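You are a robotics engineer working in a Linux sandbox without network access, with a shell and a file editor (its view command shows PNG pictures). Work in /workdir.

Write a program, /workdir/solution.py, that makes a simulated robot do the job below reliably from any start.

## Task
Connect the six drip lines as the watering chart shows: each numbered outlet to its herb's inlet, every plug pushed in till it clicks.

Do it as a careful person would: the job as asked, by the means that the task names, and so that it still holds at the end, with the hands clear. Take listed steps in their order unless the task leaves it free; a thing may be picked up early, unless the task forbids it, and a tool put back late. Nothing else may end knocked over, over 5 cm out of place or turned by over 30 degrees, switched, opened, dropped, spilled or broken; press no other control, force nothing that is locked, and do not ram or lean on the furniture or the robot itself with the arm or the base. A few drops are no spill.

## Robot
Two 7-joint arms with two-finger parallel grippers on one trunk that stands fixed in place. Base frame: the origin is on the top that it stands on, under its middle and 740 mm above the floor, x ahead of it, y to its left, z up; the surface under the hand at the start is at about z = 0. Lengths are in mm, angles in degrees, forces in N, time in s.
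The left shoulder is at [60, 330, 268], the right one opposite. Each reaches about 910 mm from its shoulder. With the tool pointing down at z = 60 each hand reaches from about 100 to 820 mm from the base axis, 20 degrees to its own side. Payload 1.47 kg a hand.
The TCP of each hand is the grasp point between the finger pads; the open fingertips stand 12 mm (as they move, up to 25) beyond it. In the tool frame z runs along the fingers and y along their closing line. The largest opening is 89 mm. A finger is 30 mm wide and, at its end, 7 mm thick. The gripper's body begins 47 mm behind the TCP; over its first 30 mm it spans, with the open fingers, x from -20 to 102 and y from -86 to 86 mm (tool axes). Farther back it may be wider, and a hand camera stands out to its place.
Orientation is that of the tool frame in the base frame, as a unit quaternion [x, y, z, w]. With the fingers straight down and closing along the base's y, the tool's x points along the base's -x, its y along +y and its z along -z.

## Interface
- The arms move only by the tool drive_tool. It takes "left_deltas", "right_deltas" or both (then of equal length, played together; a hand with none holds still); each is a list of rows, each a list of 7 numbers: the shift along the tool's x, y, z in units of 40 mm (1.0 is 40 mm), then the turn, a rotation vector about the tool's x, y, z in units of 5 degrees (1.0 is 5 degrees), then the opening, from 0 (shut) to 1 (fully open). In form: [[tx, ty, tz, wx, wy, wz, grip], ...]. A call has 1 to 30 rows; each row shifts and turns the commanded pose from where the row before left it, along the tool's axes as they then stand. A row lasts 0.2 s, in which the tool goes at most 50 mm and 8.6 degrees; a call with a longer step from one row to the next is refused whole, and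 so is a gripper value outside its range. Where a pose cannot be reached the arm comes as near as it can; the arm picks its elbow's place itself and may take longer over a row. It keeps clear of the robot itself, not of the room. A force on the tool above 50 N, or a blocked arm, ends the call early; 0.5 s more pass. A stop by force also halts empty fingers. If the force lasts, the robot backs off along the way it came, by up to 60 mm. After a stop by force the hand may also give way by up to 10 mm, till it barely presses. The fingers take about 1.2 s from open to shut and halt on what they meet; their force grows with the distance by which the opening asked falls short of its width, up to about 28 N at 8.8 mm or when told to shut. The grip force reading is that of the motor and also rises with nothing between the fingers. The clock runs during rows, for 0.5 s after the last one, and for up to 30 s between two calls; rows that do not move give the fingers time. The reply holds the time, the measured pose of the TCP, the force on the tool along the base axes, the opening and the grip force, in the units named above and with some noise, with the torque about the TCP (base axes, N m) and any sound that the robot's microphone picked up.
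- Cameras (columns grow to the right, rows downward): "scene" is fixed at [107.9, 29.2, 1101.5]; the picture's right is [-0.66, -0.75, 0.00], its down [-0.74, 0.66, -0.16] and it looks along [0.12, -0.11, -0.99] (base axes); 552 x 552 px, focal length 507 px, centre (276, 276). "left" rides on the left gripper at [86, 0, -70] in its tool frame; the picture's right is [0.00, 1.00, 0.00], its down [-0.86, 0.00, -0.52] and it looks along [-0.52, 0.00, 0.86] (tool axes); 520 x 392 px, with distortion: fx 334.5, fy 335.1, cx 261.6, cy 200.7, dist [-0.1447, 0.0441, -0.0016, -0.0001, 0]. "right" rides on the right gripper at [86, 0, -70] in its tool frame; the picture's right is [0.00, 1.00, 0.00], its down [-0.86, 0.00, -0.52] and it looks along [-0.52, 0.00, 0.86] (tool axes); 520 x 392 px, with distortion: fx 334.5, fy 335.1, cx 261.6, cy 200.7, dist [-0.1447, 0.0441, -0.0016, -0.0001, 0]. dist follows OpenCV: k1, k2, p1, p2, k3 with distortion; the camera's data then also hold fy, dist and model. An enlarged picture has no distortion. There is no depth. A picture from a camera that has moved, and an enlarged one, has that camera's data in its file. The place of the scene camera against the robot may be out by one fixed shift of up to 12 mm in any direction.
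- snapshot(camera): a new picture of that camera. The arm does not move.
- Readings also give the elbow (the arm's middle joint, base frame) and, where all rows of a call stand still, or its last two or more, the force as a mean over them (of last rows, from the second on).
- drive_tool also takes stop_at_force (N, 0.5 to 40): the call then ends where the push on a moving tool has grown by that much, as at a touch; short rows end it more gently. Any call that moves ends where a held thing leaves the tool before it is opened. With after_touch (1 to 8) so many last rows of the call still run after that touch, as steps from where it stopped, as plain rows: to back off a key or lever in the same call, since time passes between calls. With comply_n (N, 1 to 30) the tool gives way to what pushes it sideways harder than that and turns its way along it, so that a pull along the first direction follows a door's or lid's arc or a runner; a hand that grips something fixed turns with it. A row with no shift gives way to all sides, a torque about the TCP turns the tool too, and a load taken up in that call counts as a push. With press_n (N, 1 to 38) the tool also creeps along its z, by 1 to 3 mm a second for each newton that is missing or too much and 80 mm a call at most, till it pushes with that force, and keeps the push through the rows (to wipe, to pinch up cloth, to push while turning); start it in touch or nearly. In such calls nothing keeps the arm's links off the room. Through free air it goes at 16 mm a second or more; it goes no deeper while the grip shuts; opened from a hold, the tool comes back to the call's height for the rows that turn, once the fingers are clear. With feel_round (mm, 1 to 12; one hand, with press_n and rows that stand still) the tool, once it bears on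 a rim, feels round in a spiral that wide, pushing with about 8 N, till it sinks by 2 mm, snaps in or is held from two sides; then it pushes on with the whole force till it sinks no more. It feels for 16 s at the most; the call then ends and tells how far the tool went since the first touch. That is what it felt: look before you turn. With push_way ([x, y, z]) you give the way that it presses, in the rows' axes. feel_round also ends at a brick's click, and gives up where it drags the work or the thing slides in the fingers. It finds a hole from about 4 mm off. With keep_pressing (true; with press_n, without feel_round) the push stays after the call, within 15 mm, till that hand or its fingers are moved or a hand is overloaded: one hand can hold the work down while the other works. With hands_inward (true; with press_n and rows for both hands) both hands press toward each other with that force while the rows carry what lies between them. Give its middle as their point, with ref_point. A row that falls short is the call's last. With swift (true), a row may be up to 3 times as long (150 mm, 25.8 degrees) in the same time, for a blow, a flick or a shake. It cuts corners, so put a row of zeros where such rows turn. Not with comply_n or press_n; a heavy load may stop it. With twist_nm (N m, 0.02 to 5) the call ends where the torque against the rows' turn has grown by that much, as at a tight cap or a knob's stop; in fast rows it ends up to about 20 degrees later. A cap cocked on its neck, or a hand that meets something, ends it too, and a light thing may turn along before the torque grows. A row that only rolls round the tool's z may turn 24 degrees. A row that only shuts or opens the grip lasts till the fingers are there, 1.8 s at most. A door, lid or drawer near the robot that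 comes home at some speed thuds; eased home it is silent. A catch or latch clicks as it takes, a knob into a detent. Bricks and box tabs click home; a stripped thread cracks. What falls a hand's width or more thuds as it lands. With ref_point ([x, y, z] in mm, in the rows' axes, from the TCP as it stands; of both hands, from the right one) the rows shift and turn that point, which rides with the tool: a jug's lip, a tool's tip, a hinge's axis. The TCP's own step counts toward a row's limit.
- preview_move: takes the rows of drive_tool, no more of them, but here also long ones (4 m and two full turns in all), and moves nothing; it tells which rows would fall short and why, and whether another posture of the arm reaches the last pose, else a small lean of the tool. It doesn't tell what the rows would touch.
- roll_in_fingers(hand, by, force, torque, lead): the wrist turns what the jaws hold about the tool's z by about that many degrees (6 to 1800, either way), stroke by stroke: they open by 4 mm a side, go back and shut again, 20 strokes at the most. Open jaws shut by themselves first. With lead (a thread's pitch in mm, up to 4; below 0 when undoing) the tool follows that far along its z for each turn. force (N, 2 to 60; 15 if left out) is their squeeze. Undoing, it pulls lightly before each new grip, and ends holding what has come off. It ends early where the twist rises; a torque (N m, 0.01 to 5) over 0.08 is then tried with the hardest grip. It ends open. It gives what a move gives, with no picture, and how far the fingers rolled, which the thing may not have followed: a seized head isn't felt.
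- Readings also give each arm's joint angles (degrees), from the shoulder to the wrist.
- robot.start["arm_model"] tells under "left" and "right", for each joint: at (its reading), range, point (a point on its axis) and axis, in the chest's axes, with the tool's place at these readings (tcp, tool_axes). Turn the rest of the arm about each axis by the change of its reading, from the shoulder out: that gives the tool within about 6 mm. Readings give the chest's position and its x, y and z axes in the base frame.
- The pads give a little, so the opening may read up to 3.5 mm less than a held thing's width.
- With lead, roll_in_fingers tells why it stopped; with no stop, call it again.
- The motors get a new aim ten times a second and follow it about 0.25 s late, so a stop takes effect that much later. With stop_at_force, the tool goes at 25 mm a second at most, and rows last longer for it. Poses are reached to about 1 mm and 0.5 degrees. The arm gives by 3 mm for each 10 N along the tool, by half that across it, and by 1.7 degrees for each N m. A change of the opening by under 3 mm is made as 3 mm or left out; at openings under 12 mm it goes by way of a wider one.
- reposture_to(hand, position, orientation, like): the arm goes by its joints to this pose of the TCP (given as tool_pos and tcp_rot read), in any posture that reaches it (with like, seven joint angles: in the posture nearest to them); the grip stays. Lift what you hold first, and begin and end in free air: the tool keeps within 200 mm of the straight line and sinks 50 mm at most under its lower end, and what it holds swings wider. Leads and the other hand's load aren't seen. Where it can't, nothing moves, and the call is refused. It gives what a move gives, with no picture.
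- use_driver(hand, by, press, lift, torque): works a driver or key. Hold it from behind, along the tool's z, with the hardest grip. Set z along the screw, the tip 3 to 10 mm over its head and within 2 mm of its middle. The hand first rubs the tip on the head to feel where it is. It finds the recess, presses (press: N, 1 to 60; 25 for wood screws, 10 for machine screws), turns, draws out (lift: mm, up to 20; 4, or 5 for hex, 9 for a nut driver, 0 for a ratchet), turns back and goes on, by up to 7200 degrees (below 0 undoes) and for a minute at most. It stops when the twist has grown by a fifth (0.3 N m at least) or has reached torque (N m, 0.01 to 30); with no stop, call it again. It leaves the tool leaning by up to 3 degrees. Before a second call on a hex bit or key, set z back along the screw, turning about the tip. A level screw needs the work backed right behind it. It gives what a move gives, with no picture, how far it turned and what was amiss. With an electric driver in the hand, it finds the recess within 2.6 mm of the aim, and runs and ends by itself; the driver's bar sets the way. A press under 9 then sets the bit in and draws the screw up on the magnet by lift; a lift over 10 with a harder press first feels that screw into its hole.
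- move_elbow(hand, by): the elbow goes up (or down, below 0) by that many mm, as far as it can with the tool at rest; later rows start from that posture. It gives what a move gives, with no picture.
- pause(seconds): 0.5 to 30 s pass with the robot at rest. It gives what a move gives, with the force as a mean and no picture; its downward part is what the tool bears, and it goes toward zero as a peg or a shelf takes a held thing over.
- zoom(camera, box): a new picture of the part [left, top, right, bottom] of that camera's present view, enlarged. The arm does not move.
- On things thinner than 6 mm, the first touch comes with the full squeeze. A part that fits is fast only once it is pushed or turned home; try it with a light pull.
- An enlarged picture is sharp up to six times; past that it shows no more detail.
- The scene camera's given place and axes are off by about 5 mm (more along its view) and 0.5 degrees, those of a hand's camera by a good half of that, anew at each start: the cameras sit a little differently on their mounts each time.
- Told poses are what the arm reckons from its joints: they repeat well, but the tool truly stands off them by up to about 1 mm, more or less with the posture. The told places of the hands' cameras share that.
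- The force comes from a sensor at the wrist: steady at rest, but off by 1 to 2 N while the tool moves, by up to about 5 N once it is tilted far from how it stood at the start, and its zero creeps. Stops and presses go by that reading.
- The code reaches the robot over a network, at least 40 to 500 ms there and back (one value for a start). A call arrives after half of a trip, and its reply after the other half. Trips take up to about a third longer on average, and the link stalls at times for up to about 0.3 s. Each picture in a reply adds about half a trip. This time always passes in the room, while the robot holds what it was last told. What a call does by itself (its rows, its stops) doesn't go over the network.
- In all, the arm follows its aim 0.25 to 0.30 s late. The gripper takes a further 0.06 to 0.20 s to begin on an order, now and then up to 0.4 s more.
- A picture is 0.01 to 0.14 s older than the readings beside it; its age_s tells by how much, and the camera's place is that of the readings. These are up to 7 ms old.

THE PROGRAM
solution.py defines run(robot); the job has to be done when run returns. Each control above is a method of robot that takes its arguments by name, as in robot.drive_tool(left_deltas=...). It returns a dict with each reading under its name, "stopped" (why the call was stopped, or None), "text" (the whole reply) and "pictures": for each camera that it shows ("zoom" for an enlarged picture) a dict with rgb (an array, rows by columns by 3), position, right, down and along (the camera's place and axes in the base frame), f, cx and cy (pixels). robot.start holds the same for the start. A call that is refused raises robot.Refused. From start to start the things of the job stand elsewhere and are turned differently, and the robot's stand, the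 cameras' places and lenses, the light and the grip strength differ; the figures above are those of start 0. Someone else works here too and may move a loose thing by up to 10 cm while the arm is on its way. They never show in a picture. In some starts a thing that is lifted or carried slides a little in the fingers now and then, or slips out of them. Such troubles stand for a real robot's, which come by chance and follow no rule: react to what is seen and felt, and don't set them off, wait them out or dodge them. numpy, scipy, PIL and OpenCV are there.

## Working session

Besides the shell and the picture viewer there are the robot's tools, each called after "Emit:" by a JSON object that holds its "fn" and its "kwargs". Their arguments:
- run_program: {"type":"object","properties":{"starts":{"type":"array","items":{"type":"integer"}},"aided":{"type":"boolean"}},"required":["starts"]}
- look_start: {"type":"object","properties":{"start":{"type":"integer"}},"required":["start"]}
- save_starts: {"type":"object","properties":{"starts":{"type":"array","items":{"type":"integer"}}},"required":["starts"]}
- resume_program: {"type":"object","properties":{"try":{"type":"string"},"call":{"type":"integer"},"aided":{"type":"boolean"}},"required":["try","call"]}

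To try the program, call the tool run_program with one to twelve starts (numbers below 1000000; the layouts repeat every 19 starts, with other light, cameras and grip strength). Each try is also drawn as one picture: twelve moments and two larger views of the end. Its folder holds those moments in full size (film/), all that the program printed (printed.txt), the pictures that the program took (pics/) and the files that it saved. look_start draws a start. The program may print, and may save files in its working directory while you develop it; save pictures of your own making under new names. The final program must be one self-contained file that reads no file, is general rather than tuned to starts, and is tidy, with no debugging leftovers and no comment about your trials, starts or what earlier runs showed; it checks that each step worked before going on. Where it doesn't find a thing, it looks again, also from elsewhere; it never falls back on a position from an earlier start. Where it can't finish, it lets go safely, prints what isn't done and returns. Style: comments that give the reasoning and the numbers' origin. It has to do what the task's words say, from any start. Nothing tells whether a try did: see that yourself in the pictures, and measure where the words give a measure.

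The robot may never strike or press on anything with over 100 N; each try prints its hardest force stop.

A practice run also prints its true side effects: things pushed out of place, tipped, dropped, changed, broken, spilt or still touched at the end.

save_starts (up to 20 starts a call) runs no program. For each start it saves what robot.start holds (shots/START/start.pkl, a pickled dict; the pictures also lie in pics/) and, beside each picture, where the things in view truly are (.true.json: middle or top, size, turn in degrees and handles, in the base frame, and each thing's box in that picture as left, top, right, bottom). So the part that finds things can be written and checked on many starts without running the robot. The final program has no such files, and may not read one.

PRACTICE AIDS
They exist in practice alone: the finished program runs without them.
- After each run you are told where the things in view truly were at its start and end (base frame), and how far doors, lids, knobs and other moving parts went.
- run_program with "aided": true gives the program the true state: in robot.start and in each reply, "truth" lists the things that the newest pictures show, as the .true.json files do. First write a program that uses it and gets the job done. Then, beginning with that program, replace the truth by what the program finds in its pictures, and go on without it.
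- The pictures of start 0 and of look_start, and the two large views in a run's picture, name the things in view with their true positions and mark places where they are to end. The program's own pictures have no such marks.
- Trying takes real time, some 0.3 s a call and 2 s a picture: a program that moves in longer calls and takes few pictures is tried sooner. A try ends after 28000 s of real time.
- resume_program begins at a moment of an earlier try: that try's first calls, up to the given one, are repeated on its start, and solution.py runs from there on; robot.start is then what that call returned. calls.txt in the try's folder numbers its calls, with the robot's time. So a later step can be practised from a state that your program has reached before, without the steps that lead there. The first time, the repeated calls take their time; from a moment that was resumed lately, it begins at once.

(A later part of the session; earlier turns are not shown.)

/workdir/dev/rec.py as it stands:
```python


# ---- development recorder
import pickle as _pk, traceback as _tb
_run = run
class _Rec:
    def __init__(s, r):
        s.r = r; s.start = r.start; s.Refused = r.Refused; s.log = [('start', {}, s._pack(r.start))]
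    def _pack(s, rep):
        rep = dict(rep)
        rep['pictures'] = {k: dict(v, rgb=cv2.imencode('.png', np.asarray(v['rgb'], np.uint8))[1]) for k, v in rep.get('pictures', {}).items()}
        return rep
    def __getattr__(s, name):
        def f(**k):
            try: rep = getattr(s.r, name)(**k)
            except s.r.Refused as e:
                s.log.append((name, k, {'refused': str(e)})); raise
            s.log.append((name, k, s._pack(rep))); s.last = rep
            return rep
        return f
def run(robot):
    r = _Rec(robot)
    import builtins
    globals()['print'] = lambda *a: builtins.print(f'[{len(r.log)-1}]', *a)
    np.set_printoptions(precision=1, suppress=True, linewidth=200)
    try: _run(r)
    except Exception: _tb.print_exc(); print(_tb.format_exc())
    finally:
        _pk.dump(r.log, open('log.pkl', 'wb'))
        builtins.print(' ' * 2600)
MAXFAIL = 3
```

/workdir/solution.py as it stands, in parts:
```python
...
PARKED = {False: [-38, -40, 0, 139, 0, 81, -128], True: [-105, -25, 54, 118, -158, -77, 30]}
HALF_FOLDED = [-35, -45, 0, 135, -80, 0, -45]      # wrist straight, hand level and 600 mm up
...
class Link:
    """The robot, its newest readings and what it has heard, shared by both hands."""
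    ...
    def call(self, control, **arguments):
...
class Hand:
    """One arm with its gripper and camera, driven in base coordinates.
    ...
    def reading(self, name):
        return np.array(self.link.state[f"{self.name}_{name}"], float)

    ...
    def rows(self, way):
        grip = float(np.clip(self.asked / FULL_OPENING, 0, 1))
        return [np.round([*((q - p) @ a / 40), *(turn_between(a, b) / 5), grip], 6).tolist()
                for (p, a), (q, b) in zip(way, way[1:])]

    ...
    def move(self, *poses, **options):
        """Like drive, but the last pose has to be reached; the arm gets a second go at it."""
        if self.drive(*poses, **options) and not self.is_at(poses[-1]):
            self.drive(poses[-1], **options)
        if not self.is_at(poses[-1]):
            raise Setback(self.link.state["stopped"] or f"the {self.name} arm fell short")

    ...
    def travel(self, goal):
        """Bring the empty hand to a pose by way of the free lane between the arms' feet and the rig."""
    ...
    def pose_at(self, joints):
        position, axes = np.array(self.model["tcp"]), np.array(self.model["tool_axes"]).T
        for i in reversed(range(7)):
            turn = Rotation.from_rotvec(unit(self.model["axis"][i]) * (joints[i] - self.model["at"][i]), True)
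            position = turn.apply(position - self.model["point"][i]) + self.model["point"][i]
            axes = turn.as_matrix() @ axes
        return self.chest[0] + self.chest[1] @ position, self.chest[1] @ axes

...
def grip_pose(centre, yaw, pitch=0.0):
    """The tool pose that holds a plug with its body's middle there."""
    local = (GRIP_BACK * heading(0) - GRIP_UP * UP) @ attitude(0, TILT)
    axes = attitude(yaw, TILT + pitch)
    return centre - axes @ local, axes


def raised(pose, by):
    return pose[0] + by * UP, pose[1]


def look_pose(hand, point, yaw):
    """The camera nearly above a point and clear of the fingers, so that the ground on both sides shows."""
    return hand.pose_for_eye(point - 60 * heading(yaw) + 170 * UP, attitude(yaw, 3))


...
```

View /workdir/pics/a.png

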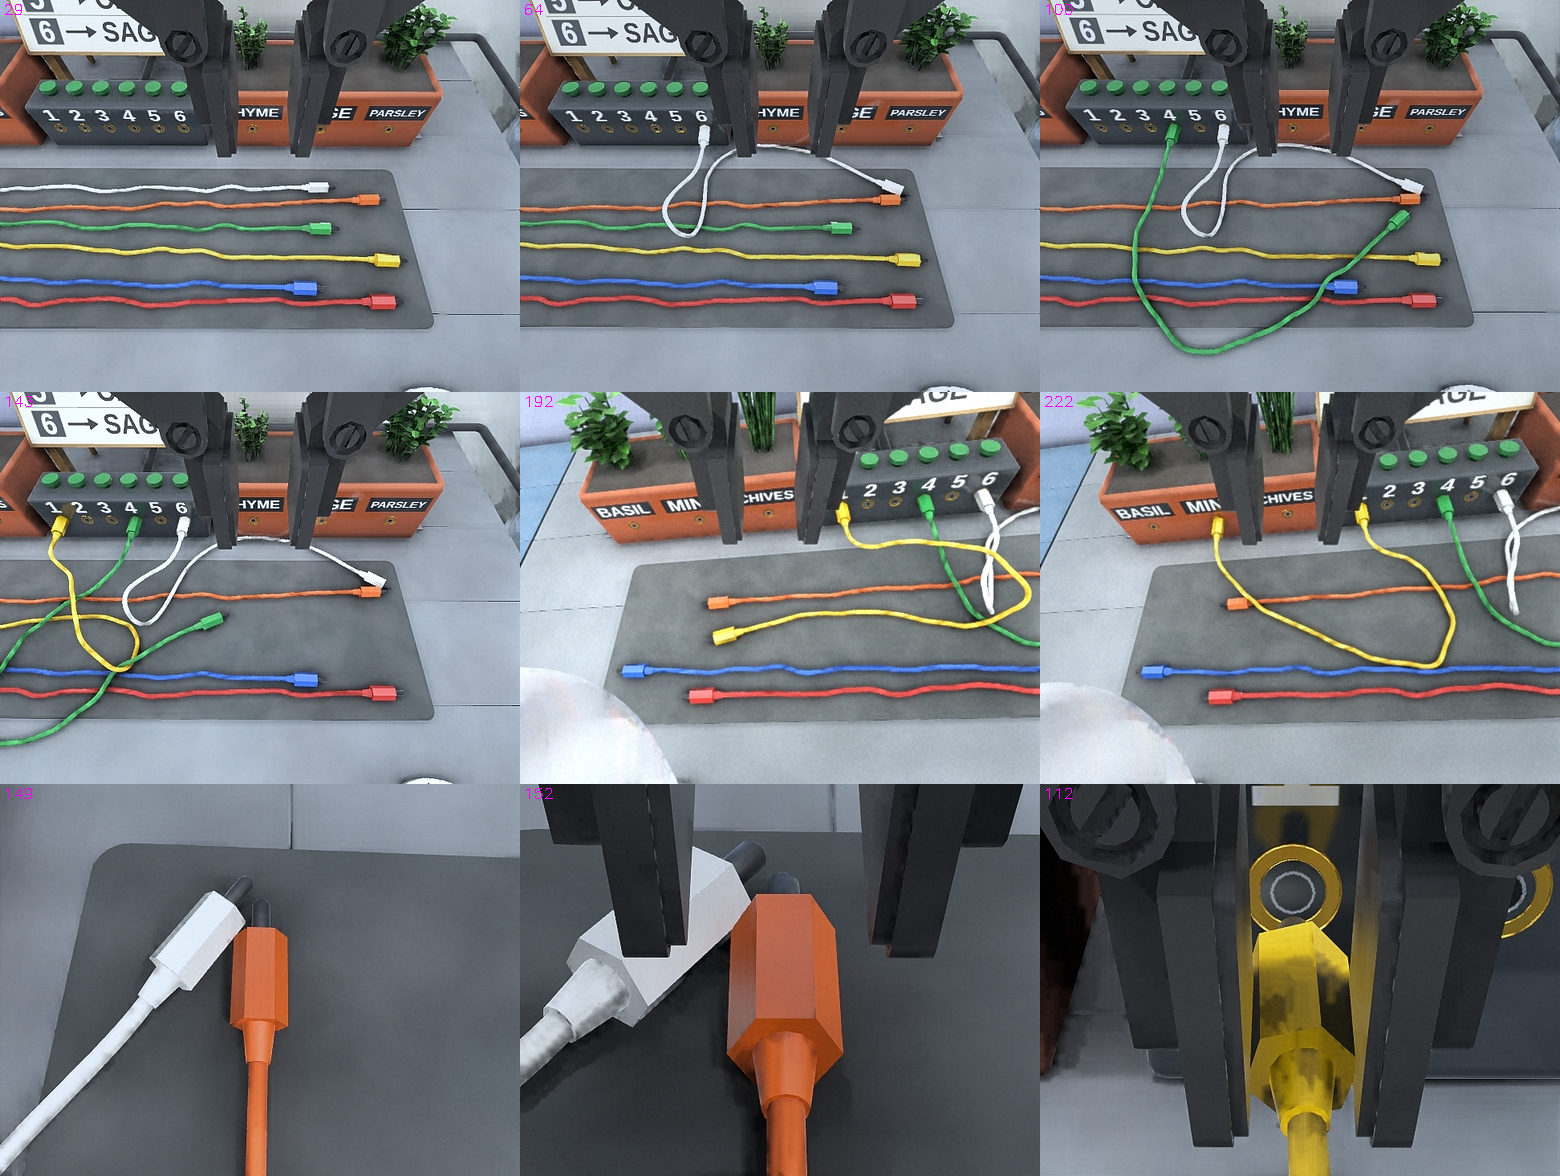

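```bash
cd /workdir && cat > dev/ex8.py <<'E'
def run(robot):
    import re
    link=Link(robot); H={n:Hand(link,n) for n in ('left','right')}
    def prev(h,*poses):
        r=robot.preview_move(**{h.name+'_deltas':h.rows([h.pose,*poses])})['text']
        if 'short' not in r: return 'ok'
        return ('B' if 'body' in r else 'J'+''.join(re.findall(r'joint ([\d, ]+) at',r)[:1]) if 'joint' in r else r[30:80])+'/'+re.findall(r'short by (\d+)',r)[0]+('*' if 'another' in r else '')
    def hop(h,q,pose=None):
        pose=pose or h.pose_at(q)
        for k in range(2):
            try:
                t0=link.state['time']
                link.call("reposture_to", hand=h.name, position=pose[0].tolist(), like=q, orientation=Rotation.from_matrix(pose[1]).as_quat().tolist()); print('hop',q,h.joints,'dt %.1f'%(link.state['time']-t0)); return True
            except Setback as e: print('REFUSED',q,h.joints,e)
    for h in H.values():
        p=h.position; h.asked=21
        h.move((np.array([min(p[0],340),p[1],340]),h.axes))
    r,l=H['right'],H['left']
    l.travel(l.parking); r.travel(r.parking)
    def table(h):
        for y in (200,265,330,400,460):
            try: h.travel(look_pose(h,np.array([225,y*h.side,9]),90*h.side))
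            except Setback as e: print(e)
            print(y,h.joints,h.reading('elbow'),[prev(h,raised(grip_pose(np.array([x,y*h.side,9]),90*h.side),32),grip_pose(np.array([x,y*h.side,9]),90*h.side)) for x in (185,200,215,230,245,260)])
    hop(r,HALF_FOLDED) or (hop(r,[-35,-45,0,135,0,20,-90]) and hop(r,HALF_FOLDED))
    hop(r,PARKED[True],r.parking)
    table(r); r.travel(r.parking)
    hop(r,HALF_FOLDED); hop(r,PARKED[False],r.parking)
    hop(l,[-35,-45,0,135,80,0,-45]); hop(l,[29,-25,-54,118,158,-77,75],l.parking)
    table(l); l.travel(l.parking)
    hop(l,[-35,-45,0,135,80,0,-45]); hop(l,PARKED[False],l.parking)
    table(l)
E
cat src/*.py dev/ex8.py dev/rec.py > solution.py
```

```text
(no output)
```

Emit:
{"fn": "run_program", "kwargs": {"starts": [6], "aided": true}}

```text
start 6: the program ran to its end; ended at 96 s after 122 calls; force stops 0; side effects: none; picture: runs/014_start6/film.png
truly, at the start (base frame, mm): red drip line middle [205.0, 5.0, 5.0]; red plug middle [205.0, 312.0, 9.0], turned -113.0 degrees; red plug middle [205.0, -302.0, 9.0], turned -46.0 degrees; blue drip line middle [228.0, 92.0, 5.0]; blue plug middle [236.0, 399.0, 9.0], turned -141.0 degrees; blue plug middle [220.0, -215.0, 9.0], turned -97.0 degrees; yellow drip line middle [266.0, -12.0, 5.0]; yellow plug middle [279.0, 295.0, 9.0], turned -43.0 degrees; yellow plug middle [254.0, -319.0, 9.0], turned -112.0 degrees; green drip line middle [301.0, 66.0, 5.0]; green plug middle [306.0, 373.0, 9.0], turned -77.0 degrees; green plug middle [296.0, -241.0, 9.0], turned -79.0 degrees; orange drip line middle [330.0, -5.0, 5.0]; orange plug middle [321.0, 302.0, 9.0], turned -39.0 degrees; orange plug middle [340.0, -312.0, 9.0], turned -108.0 degrees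; white drip line middle [359.0, 62.0, 5.0]
truly, at the end (base frame, mm): red drip line middle [205.0, 5.0, 5.0]; red plug middle [205.0, 312.0, 9.0], turned -113.0 degrees; red plug middle [205.0, -302.0, 9.0], turned -46.0 degrees; blue drip line middle [228.0, 92.0, 5.0]; blue plug middle [236.0, 399.0, 9.0], turned -141.0 degrees; blue plug middle [220.0, -215.0, 9.0], turned -97.0 degrees; yellow drip line middle [266.0, -12.0, 5.0]; yellow plug middle [279.0, 295.0, 9.0], turned -43.0 degrees; yellow plug middle [254.0, -319.0, 9.0], turned -112.0 degrees; green drip line middle [301.0, 66.0, 5.0]; green plug middle [306.0, 373.0, 9.0], turned -77.0 degrees; green plug middle [296.0, -241.0, 9.0], turned -79.0 degrees; orange drip line middle [330.0, -5.0, 5.0]; orange plug middle [321.0, 302.0, 9.0], turned -39.0 degrees; orange plug middle [340.0, -312.0, 9.0], turned -108.0 degrees; white drip line middle [359.0, 62.0, 5.0]
```

```bash
cd /workdir && cut -c1-330 runs/014_start6/printed.txt | grep -v "^ *$"
```

```text
[7] REFUSED [-35, -45, 0, 135, -80, 0, -45] [  -9.1  -43.1  -20.3  138.6  -13.6   82.7 -112.6] reposture_to was refused: it found no way there; nothing moved
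[8] hop [-35, -45, 0, 135, -80, 0, -45] [-34.6 -45.1  -0.1 135.  -79.8   0.5 -45.2] dt 2.6
[9] hop [-105, -25, 54, 118, -158, -77, 30] [-106.9  -20.2   53.   116.3 -163.6  -76.4   30.5] dt 2.5
[16] 200 [ -59.3  -55.5   64.3  157.4 -129.   -65.9   53.7] [ -16.  -109.   453.1] ['ok', 'ok', 'ok', 'ok', 'ok', 'ok']
[23] 265 [ -44.7  -29.8   45.7  157.6 -155.4  -46.6   69.7] [   5.9 -223.   540.1] ['B/21*', 'ok', 'ok', 'ok', 'ok', 'ok']
[30] 330 [ -53.1  -25.3   35.6  157.7 -162.8  -43.7   57.6] [  31.9 -242.1  550.9] ['B/19', 'B/29', 'B/21*', 'ok', 'ok', 'ok']
[37] 400 [ -62.4  -17.8   28.9  153.2 -170.8  -41.1   48.8] [  60.9 -277.9  561.1] ['B/9', 'B/29*', 'B/21*', 'B/11*', 'ok', 'ok']
[44] 460 [ -82.4  -10.3   36.8  146.3 -173.4  -40.1   39. ] [  90.  -315.   563.8] ['ok', 'B/11*', 'B/5*', 'ok', 'ok', 'ok']
[46] hop [-35, -45, 0, 135, -80, 0, -45] [-34.8 -45.   -0.2 135.  -80.8  -0.2 -44.4] dt 2.6
[47] hop [-38, -40, 0, 139, 0, 81, -128] [ -34.8  -39.9   -2.   139.3   -1.4   80.8 -126.3] dt 2.5
[48] hop [-35, -45, 0, 135, 80, 0, -45] [-34.8 -45.   -0.3 135.1  78.8   0.2 -43.8] dt 3.1
[49] hop [29, -25, -54, 118, 158, -77, 75] [ 32.  -20.  -53.7 116.2 163.7 -76.5  73.9] dt 3.3
[56] 200 [ 44.4 -11.6  -8.  150.5 174.1 -43.1 131. ] [ 59.  340.9 565. ] ['ok', 'ok', 'ok', 'ok', 'ok', 'ok']
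[63] 265 [ 39.5 -18.5 -17.4 156.1 167.9 -43.6 121.9] [ 35.  370.8 562. ] ['ok', 'ok', 'ok', 'ok', 'ok', 'ok']
[70] 330 [ 32.6 -23.1 -28.1 158.  160.5 -44.5 110.6] [ 12.  389.9 556.1] ['B/22', 'B/23', 'ok', 'ok', 'ok', 'ok']
[77] 400 [ 26.5 -22.7 -41.7 154.7 154.5 -44.7  95.5] [  7.  395.1 554.1] ['B/24', 'ok', 'ok', 'ok', 'ok', 'ok']
[84] 460 [ 26.  -18.  -56.5 147.8 154.4 -43.8  79.4] [ 22.9 397.1 556. ] ['ok', 'ok', 'ok', 'ok', 'ok', 'ok']
[86] hop [-35, -45, 0, 135, 80, 0, -45] [-34.4 -45.   -0.2 134.9  81.   -0.5 -46.4] dt 3.2
[87] hop [-38, -40, 0, 139, 0, 81, -128] [ -34.8  -40.3   -2.1  139.7   -1.3   80.5 -126.3] dt 2.5
[94] 200 [  2.4 -62.5  37.9 174.7  32.9  67.2 -82.5] [-181.9  307.9  440. ] ['ok', 'ok', 'ok', 'ok', 'ok', 'ok']
[101] 265 [ -3.4 -70.1  25.9 180.1  22.8  69.8 -92.3] [-197.9  292.   411.9] ['B/17*', 'ok', 'ok', 'ok', 'ok', 'ok']
[108] 330 [ 36.5 -89.5 -49.1 177.4 -51.5  93.  -55.7] [-152.1  536.   305.2] ['J2, 4/39', 'J2, 4/23', 'J2, 4/22*', 'ok', 'ok', 'ok']
[115] 400 [ 27.  -92.9 -57.5 172.9 -60.8  97.8 -69.6] [-181.9  502.8  281.8] ['J2, 4/37', 'J2, 4/26*', 'J2, 4/13*', 'J4/18*', 'ok', 'ok']
[122] 460 [ 23.5 -93.1 -63.4 166.9 -67.7  99.3 -78.7] [-191.   490.   274.8] ['J2, 4/17*', 'J4/9*', 'B/14*', 'ok', 'ok', 'ok']
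```

```bash
cd /workdir && wc -l src/*.py dev/*.py && cat src/a_head.py src/b_geom.py src/c_motion.py
```

```text
   63 src/a_head.py
  100 src/b_geom.py
  204 src/c_motion.py
   58 src/d_fit.py
  193 src/e_rig.py
  190 src/f_plug.py
  169 src/g_work.py
  310 src/h_job.py
   35 dev/base0.py
    9 dev/calls.py
    7 dev/ed.py
   28 dev/ex1.py
   27 dev/ex2.py
   45 dev/ex3.py
   19 dev/ex4.py
   39 dev/ex5.py
   36 dev/ex6.py
   21 dev/ex7.py
   32 dev/ex8.py
   40 dev/kin.py
   31 dev/lg.py
   14 dev/mont.py
  210 dev/old_motion.py
    6 dev/pics.py
   31 dev/rec.py
   23 dev/u.py
 1940 total
import itertools
from dataclasses import dataclass, replace

import cv2
import numpy as np
from scipy import ndimage
from scipy.optimize import linear_sum_assignment
from scipy.spatial.transform import Rotation

UP = np.array([0.0, 0.0, 1.0])

# The gripper (data sheet, and its outline as the hand camera sees it; tool axes).
FULL_OPENING = 88.8
FINGER_REACH = 25.0        # from the TCP to the tips when nearly shut
HAND_CORNERS = np.array([  # what stands out when nearly shut: tips, knuckles, camera, a box in front
    [x, y * side, z] for side in (1, -1) for x, y, z in
    ((-15, 17, 25), (15, 17, 25), (-20, 62, -50), (20, 62, -50), (110, 25, -60), (-55, 15, -77))])
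FINGER_EDGES = np.array([  # of one open finger: pad's far side, pad's end, tip, back
    [[-14.4, 44.4, 7.0], [-14.4, 44.4, -16.0]],
    [[-10.0, 44.4, 10.7], [11.0, 44.4, 10.7]],
    [[13.2, 47.5, 12.6], [13.2, 51.5, 12.6]],
    [[13.2, 53.4, 9.0], [13.2, 53.4, -2.0]]])

# The arms (from their joint model). The keys tell whether the wrist is folded under.
WRIST = 247.0              # from the TCP back to the wrist
REACH = {False: (208, 715), True: (120, 555)}      # of the wrist from the arm's foot, hand low
PARKED = {False: [-38, -40, 0, 139, 0, 81, -128], True: [-105, -25, 54, 118, -158, -77, 30]}
HALF_FOLDED = [-35, -45, 0, 135, -80, 0, -45]      # wrist straight, hand level and 600 mm up
LANE, LANE_HEIGHT = 240.0, 200.0                   # hands travel so far before the feet and so high

# A plug, measured in close pictures: a hexagonal body, a nose before it, a boot behind.
BODY_HALF = 13.0
BODY_RADIUS = 8.08         # to a corner; 14 mm across the flats
NOSE = 12.0
BOOT = 10.0
LINE_RADIUS = 3.0
HUES = {"red": 357, "orange": 18, "yellow": 49, "green": 132, "blue": 222}
COLOURS = (*HUES, "white")

# A socket: a dark hole with a thin white rim, inside a brass ring (radii).
RIM, RING_INNER, RING_OUTER = 3.6, 5.7, 8.2

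# How a plug is held. The hand leans back, or the box on its front would meet the plants
# before the plug is home. The body then stands 6 mm proud of the fingers, whose heels touch the mat.
TILT = 10.0
GRIP_BACK, GRIP_UP = 12.0, 20.2                    # from the body's middle to the TCP
GRIP_OPENING = 21.0                                # 2.4 mm of play on each side
MAT = 2.0                                          # the mat's thickness
LYING = MAT + 7.0                                  # height of a lying plug's axis
CARRY = 62.0                                       # and of a carried one: above the seated plugs
LINE_OPENING = 13.0
CROWDED = 0.06                                     # share of the ground under a finger that may be taken

# Plugging in.
STAND_OFF = 14.0           # from here the camera sees the whole ring above the nose
HARDEST_PUSH = 40.0        # N; plugs take up to about 35, and the arm stops at 50
GIVE = np.array([0.5, 0.3, 0.3])                   # mm per N that the arm yields, along the base's axes


class Setback(Exception):
    """A step did not work. The job looks again and tries another way."""


# ---------------------------------------------------------------- geometry

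def unit(v):
    v = np.asarray(v, float)
    return v / np.maximum(np.linalg.norm(v, axis=-1, keepdims=True), 1e-9)


def heading(yaw):
    """The level direction at an angle from the base's x."""
    return np.array([np.cos(np.radians(yaw)), np.sin(np.radians(yaw)), 0.0])


def yaw_of(v):
    return float(np.degrees(np.arctan2(v[1], v[0])))


def wrap(angle):
    return (angle + 180.0) % 360.0 - 180.0


def at_height(p, z):
    return np.array([p[0], p[1], z], float)


def about_z(angle):
    return Rotation.from_euler("z", angle, degrees=True).as_matrix()


def attitude(yaw, tilt=0.0, roll=0.0):
    """Tool axes with the fingers down and the camera looking along yaw.

    Tilt swings the fingertips forward, roll swings them to the left.
    """
    turn = Rotation.from_euler("ZXY", [yaw, roll, -tilt], degrees=True)
    return turn.as_matrix() @ np.diag([-1.0, 1.0, -1.0])


def turn_between(a, b):
    """Rotation vector in degrees, in the axes a, that turns a into b."""
    return Rotation.from_matrix(a.T @ b).as_rotvec(degrees=True)


def between(start, end, step, turn):
    """Poses along the straight way from start (left out) to end."""
    (p, a), (q, b) = start, end
    w = turn_between(a, b)
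    n = int(np.ceil(max(np.linalg.norm(q - p) / step, np.linalg.norm(w) / turn, 1)))
    return [(p + (q - p) * t, a @ Rotation.from_rotvec(w * t, degrees=True).as_matrix())
            for t in np.arange(1, n + 1) / n]


def sample(image, uv):
    """Bilinear values of an image at pixel places of any shape (..., 2)."""
    rows = np.ascontiguousarray(uv, np.float32).reshape(len(uv), -1, 2)
    values = [cv2.remap(image, rows[i:i + 30000], None, cv2.INTER_LINEAR, borderMode=cv2.BORDER_REPLICATE)
              for i in range(0, len(rows), 30000)]      # OpenCV takes under 2^15 rows at once
    return np.concatenate(values).reshape(uv.shape[:-1] + image.shape[2:])


class View:
    """A picture together with the camera that took it."""

    def __init__(self, picture, shift=0.0):
        self.rgb = np.asarray(picture["rgb"], np.float32)
        self.eye = np.asarray(picture["position"], float) + shift
        self.axes = np.array([picture[k] for k in ("right", "down", "along")], float).T
        self.focal = np.array([picture["f"], picture.get("fy", picture["f"])], float)
        self.centre = np.array([picture["cx"], picture["cy"]], float)
        self.dist = np.asarray(picture.get("dist", np.zeros(5)), float)
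        self.size = np.array(self.rgb.shape[1::-1])

    def project(self, points):
        c = (np.asarray(points, float) - self.eye) @ self.axes
        # The lens polynomial folds back far outside the picture, hence the clip.
        n = np.clip(c[..., :2] / np.maximum(c[..., 2:], 1.0), -1.5, 1.5)
        if self.dist.any():
            k1, k2, p1, p2, k3 = self.dist
            x, y = n[..., 0], n[..., 1]
            r = x * x + y * y
            n = np.stack([x * k + 2 * p1 * x * y + p2 * (r + 2 * x * x),
                          y * k + 2 * p2 * x * y + p1 * (r + 2 * y * y)], -1)
        return n * self.focal + self.centre

    def sees(self, points, margin=1.0):
        uv = self.project(points)
        return ((uv >= margin) & (uv <= self.size - 1 - margin)).all(-1)

    def aside(self, point):
        """How many pixels to the side of the picture's middle a point lies."""
        return abs(self.project(point)[0] - self.centre[0])

    def onto(self, point, z):
        """Where the line of sight through a point meets the height z."""
        return self.eye + (point - self.eye) * (z - self.eye[2]) / (point[2] - self.eye[2])

    def colours(self, points):
        return sample(self.rgb, self.project(points))


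# ------------------------------------------------------------------ motion

class Link:
    """The robot, its newest readings and what it has heard, shared by both hands."""

    def __init__(self, robot):
        self.robot = robot
        self.state = dict(robot.start)
        self.sounds = ""

    def call(self, control, **arguments):
        try:
            reply = getattr(self.robot, control)(**arguments)
        except self.robot.Refused as refusal:
            raise Setback(f"{control} was refused: {refusal}") from None
        if "left_tool_pos" in reply:
            self.state = reply
        self.sounds += str(reply.get("heard") or "")
        if reply.get('heard'): print('heard', reply['heard'])  #DBG
        return reply


class Hand:
    """One arm with its gripper and camera, driven in base coordinates.

    With the wrist in its usual posture the elbow cannot bend enough for plugs
    near the arm's foot. With the wrist folded under it can, but the reach is
    shorter. So the posture is chosen anew for each plug.
    """

    def __init__(self, link, name):
        self.link, self.name = link, name
        self.side = 1 if name == "left" else -1
        start = link.robot.start
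        self.model = start["arm_model"][name]
        self.chest = np.array(start["chest position"]), np.array(start["chest axes"]).T
        self.foot = at_height(self.chest[0] + self.chest[1] @ self.model["point"][0], 0)
        self.parking = self.foot + [220, 170 * self.side, 300], attitude(90 * self.side)
        self.asked = self.opening
        self.mount_error = np.zeros(3)
        # The camera's model in the tool's frame, to aim pictures before they are taken.
        self.camera = self.snapshot()
        position, axes = self.pose
        self.camera.eye = (self.camera.eye - position) @ axes
        self.camera.axes = axes.T @ self.camera.axes

    def reading(self, name):
        return np.array(self.link.state[f"{self.name}_{name}"], float)

    @property
    def position(self):
        return self.reading("tool_pos")

    @property
    def axes(self):
        return Rotation.from_quat(self.reading("tcp_rot")).as_matrix()

    @property
    def pose(self):
        return self.position, self.axes

    @property
    def joints(self):
        return self.reading("joint angles")

    @property
    def opening(self):
        return float(self.reading("opening"))

    @property
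    def force(self):
        return self.reading("ft_force")

    @property
    def folded(self):
        return bool(abs(self.joints[4]) > 90 and self.joints[5] < 0)

    def rows(self, way):
        grip = float(np.clip(self.asked / FULL_OPENING, 0, 1))
        return [np.round([*((q - p) @ a / 40), *(turn_between(a, b) / 5), grip], 6).tolist()
                for (p, a), (q, b) in zip(way, way[1:])]

    def drive(self, *poses, step=35.0, turn=8.0, rest=0, **options):
        """Go straight through poses in rows of at most step and turn. True unless stopped."""
        way = [self.pose]
        for pose in poses:
            way += between(way[-1], pose, step, turn)
        rows = self.rows(way + way[-1:] * rest)
        for i in range(0, len(rows), 30):
            if self.link.call("drive_tool", **{f"{self.name}_deltas": rows[i:i + 30]}, **options)["stopped"]:
                return False
        return True

    def reaches(self, *poses):
        way = [self.pose]
        for pose in poses:
            way += self.sweep(way[-1], pose)
        reply = self.link.call("preview_move", **{f"{self.name}_deltas": self.rows(way)})
        if "fall short" in reply["text"]: print(reply["text"], self.joints)  #DBG
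        return "fall short" not in reply["text"]

    def shift(self, by, **options):
        return self.drive((self.position + by, self.axes), **options)

    def is_at(self, pose):
        return (np.linalg.norm(pose[0] - self.position) < 4
                and np.linalg.norm(turn_between(self.axes, pose[1])) < 2)

    def move(self, *poses, **options):
        """Like drive, but the last pose has to be reached; the arm gets a second go at it."""
        if self.drive(*poses, **options) and not self.is_at(poses[-1]):
            self.drive(poses[-1], **options)
        if not self.is_at(poses[-1]):
            raise Setback(self.link.state["stopped"] or f"the {self.name} arm fell short")

    def set_opening(self, opening):
        self.asked = opening
        return self.drive(rest=1)

    def bearing(self, pose, folded, last_joint=None):
        """The tool's yaw, counted within half a turn of where it is with the last joint at that angle.

        Turning from one such bearing to another never runs that joint into its
        stop. With the joint at 0 the camera looks toward the arm's foot, or
        about away from it if the wrist is folded. In the usual posture the range
        is set off to one side, where the outer inlets need it; the arm gains
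        those degrees by swinging its elbow.
        """
        if last_joint is None:
            last_joint = 0 if folded else -48
        outward = yaw_of(pose[0] - WRIST * pose[1][:, 2] - self.foot)
        middle = outward + self.side * (last_joint + (30 if folded else 180))
        return middle + wrap(yaw_of(pose[1][:, 1]) - 90 - middle)

    def sweep(self, start, goal, last_joint=None):
        """Poses that lead from start to goal, turning the way round that the wrist allows."""
        angle = self.bearing(goal, self.folded) - self.bearing(start, self.folded, last_joint)
        parts = int(abs(angle) // 150) + 1
        return [(start[0] + (goal[0] - start[0]) * t, about_z(angle * t) @ start[1])
                for t in np.arange(1, parts) / parts] + [goal]

    def effort(self, path, folded):
        """A cost for working along the path in one posture; infinite if it is out of reach."""
        wrists = np.array([position - WRIST * axes[:, 2] for position, axes in path])
        spans = np.linalg.norm((wrists - self.foot)[:, :2], axis=1)
        near, far = REACH[folded]
        if spans.min() < near or spans.max() > far:
            return np.inf
        turning = np.abs(np.diff([self.bearing(pose, folded) for pose in path])).sum()
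        return turning / 90 + spans.max() / 150 + (folded != self.folded)

    def travel(self, goal):
        """Bring the empty hand to a pose by way of the free lane between the arms' feet and the rig."""
        if self.is_at(goal):
            return
        here, axes = self.pose
        height = max(LANE_HEIGHT, min(here[2], goal[0][2]))
        enter, leave = (np.array([self.foot[0] + LANE, here[1] + t * (goal[0][1] - here[1]), height])
                        for t in (0.15, 0.85))
        self.move((at_height(here, max(here[2], 100)), axes), (enter, axes),
                  *self.sweep((enter, axes), (leave, goal[1]), self.joints[6]), goal, step=45.0)

    def pose_at(self, joints):
        position, axes = np.array(self.model["tcp"]), np.array(self.model["tool_axes"]).T
        for i in reversed(range(7)):
            turn = Rotation.from_rotvec(unit(self.model["axis"][i]) * (joints[i] - self.model["at"][i]), True)
            position = turn.apply(position - self.model["point"][i]) + self.model["point"][i]
            axes = turn.as_matrix() @ axes
        return self.chest[0] + self.chest[1] @ position, self.chest[1] @ axes

    def fold(self, folded):
        """Change the wrist's posture, high up and off to the side, where the swinging hand meets nothing."""
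        if folded == self.folded:
            return
        self.travel(self.parking)
        for pose, joints in ((self.pose_at(HALF_FOLDED), HALF_FOLDED), (self.parking, PARKED[folded])):
            self.link.call("reposture_to", hand=self.name, position=pose[0].tolist(), like=joints,
                           orientation=Rotation.from_matrix(pose[1]).as_quat().tolist())
            if not self.is_at(pose):
                raise Setback(f"the {self.name} wrist did not turn over")
        print('folded', self.name, self.joints)  #DBG

    def pose_for_eye(self, eye, axes):
        """The tool pose that puts the camera at eye."""
        return np.asarray(eye, float) - axes @ self.camera.eye, axes

    def snapshot(self):
        picture = self.link.call("snapshot", camera=self.name)["pictures"][self.name]
        return View(picture, self.axes @ self.mount_error)

    def zoom(self, points, around=0.0):
        """An enlarged picture of the points and of so many mm around them."""
        local = (np.reshape(points, (-1, 3)) - self.position) @ self.axes - self.mount_error
        size = self.camera.size
        uv = np.clip(self.camera.project(local), 0, size)
        rim = around * self.camera.focal / np.linalg.norm(local - self.camera.eye, axis=1).min()
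        low, high = np.maximum(uv.min(0) - rim, 0), np.minimum(uv.max(0) + rim, size)
        span = size * np.clip(((high - low) / size).max(), 1 / 6, 1)
        corner = np.clip((low + high - span) / 2, 0, size - span)
        box = [int(round(v)) for v in (*corner, *(corner + span))]
        picture = self.link.call("zoom", camera=self.name, box=box)["pictures"]["zoom"]
        return View(picture, self.axes @ self.mount_error)
```

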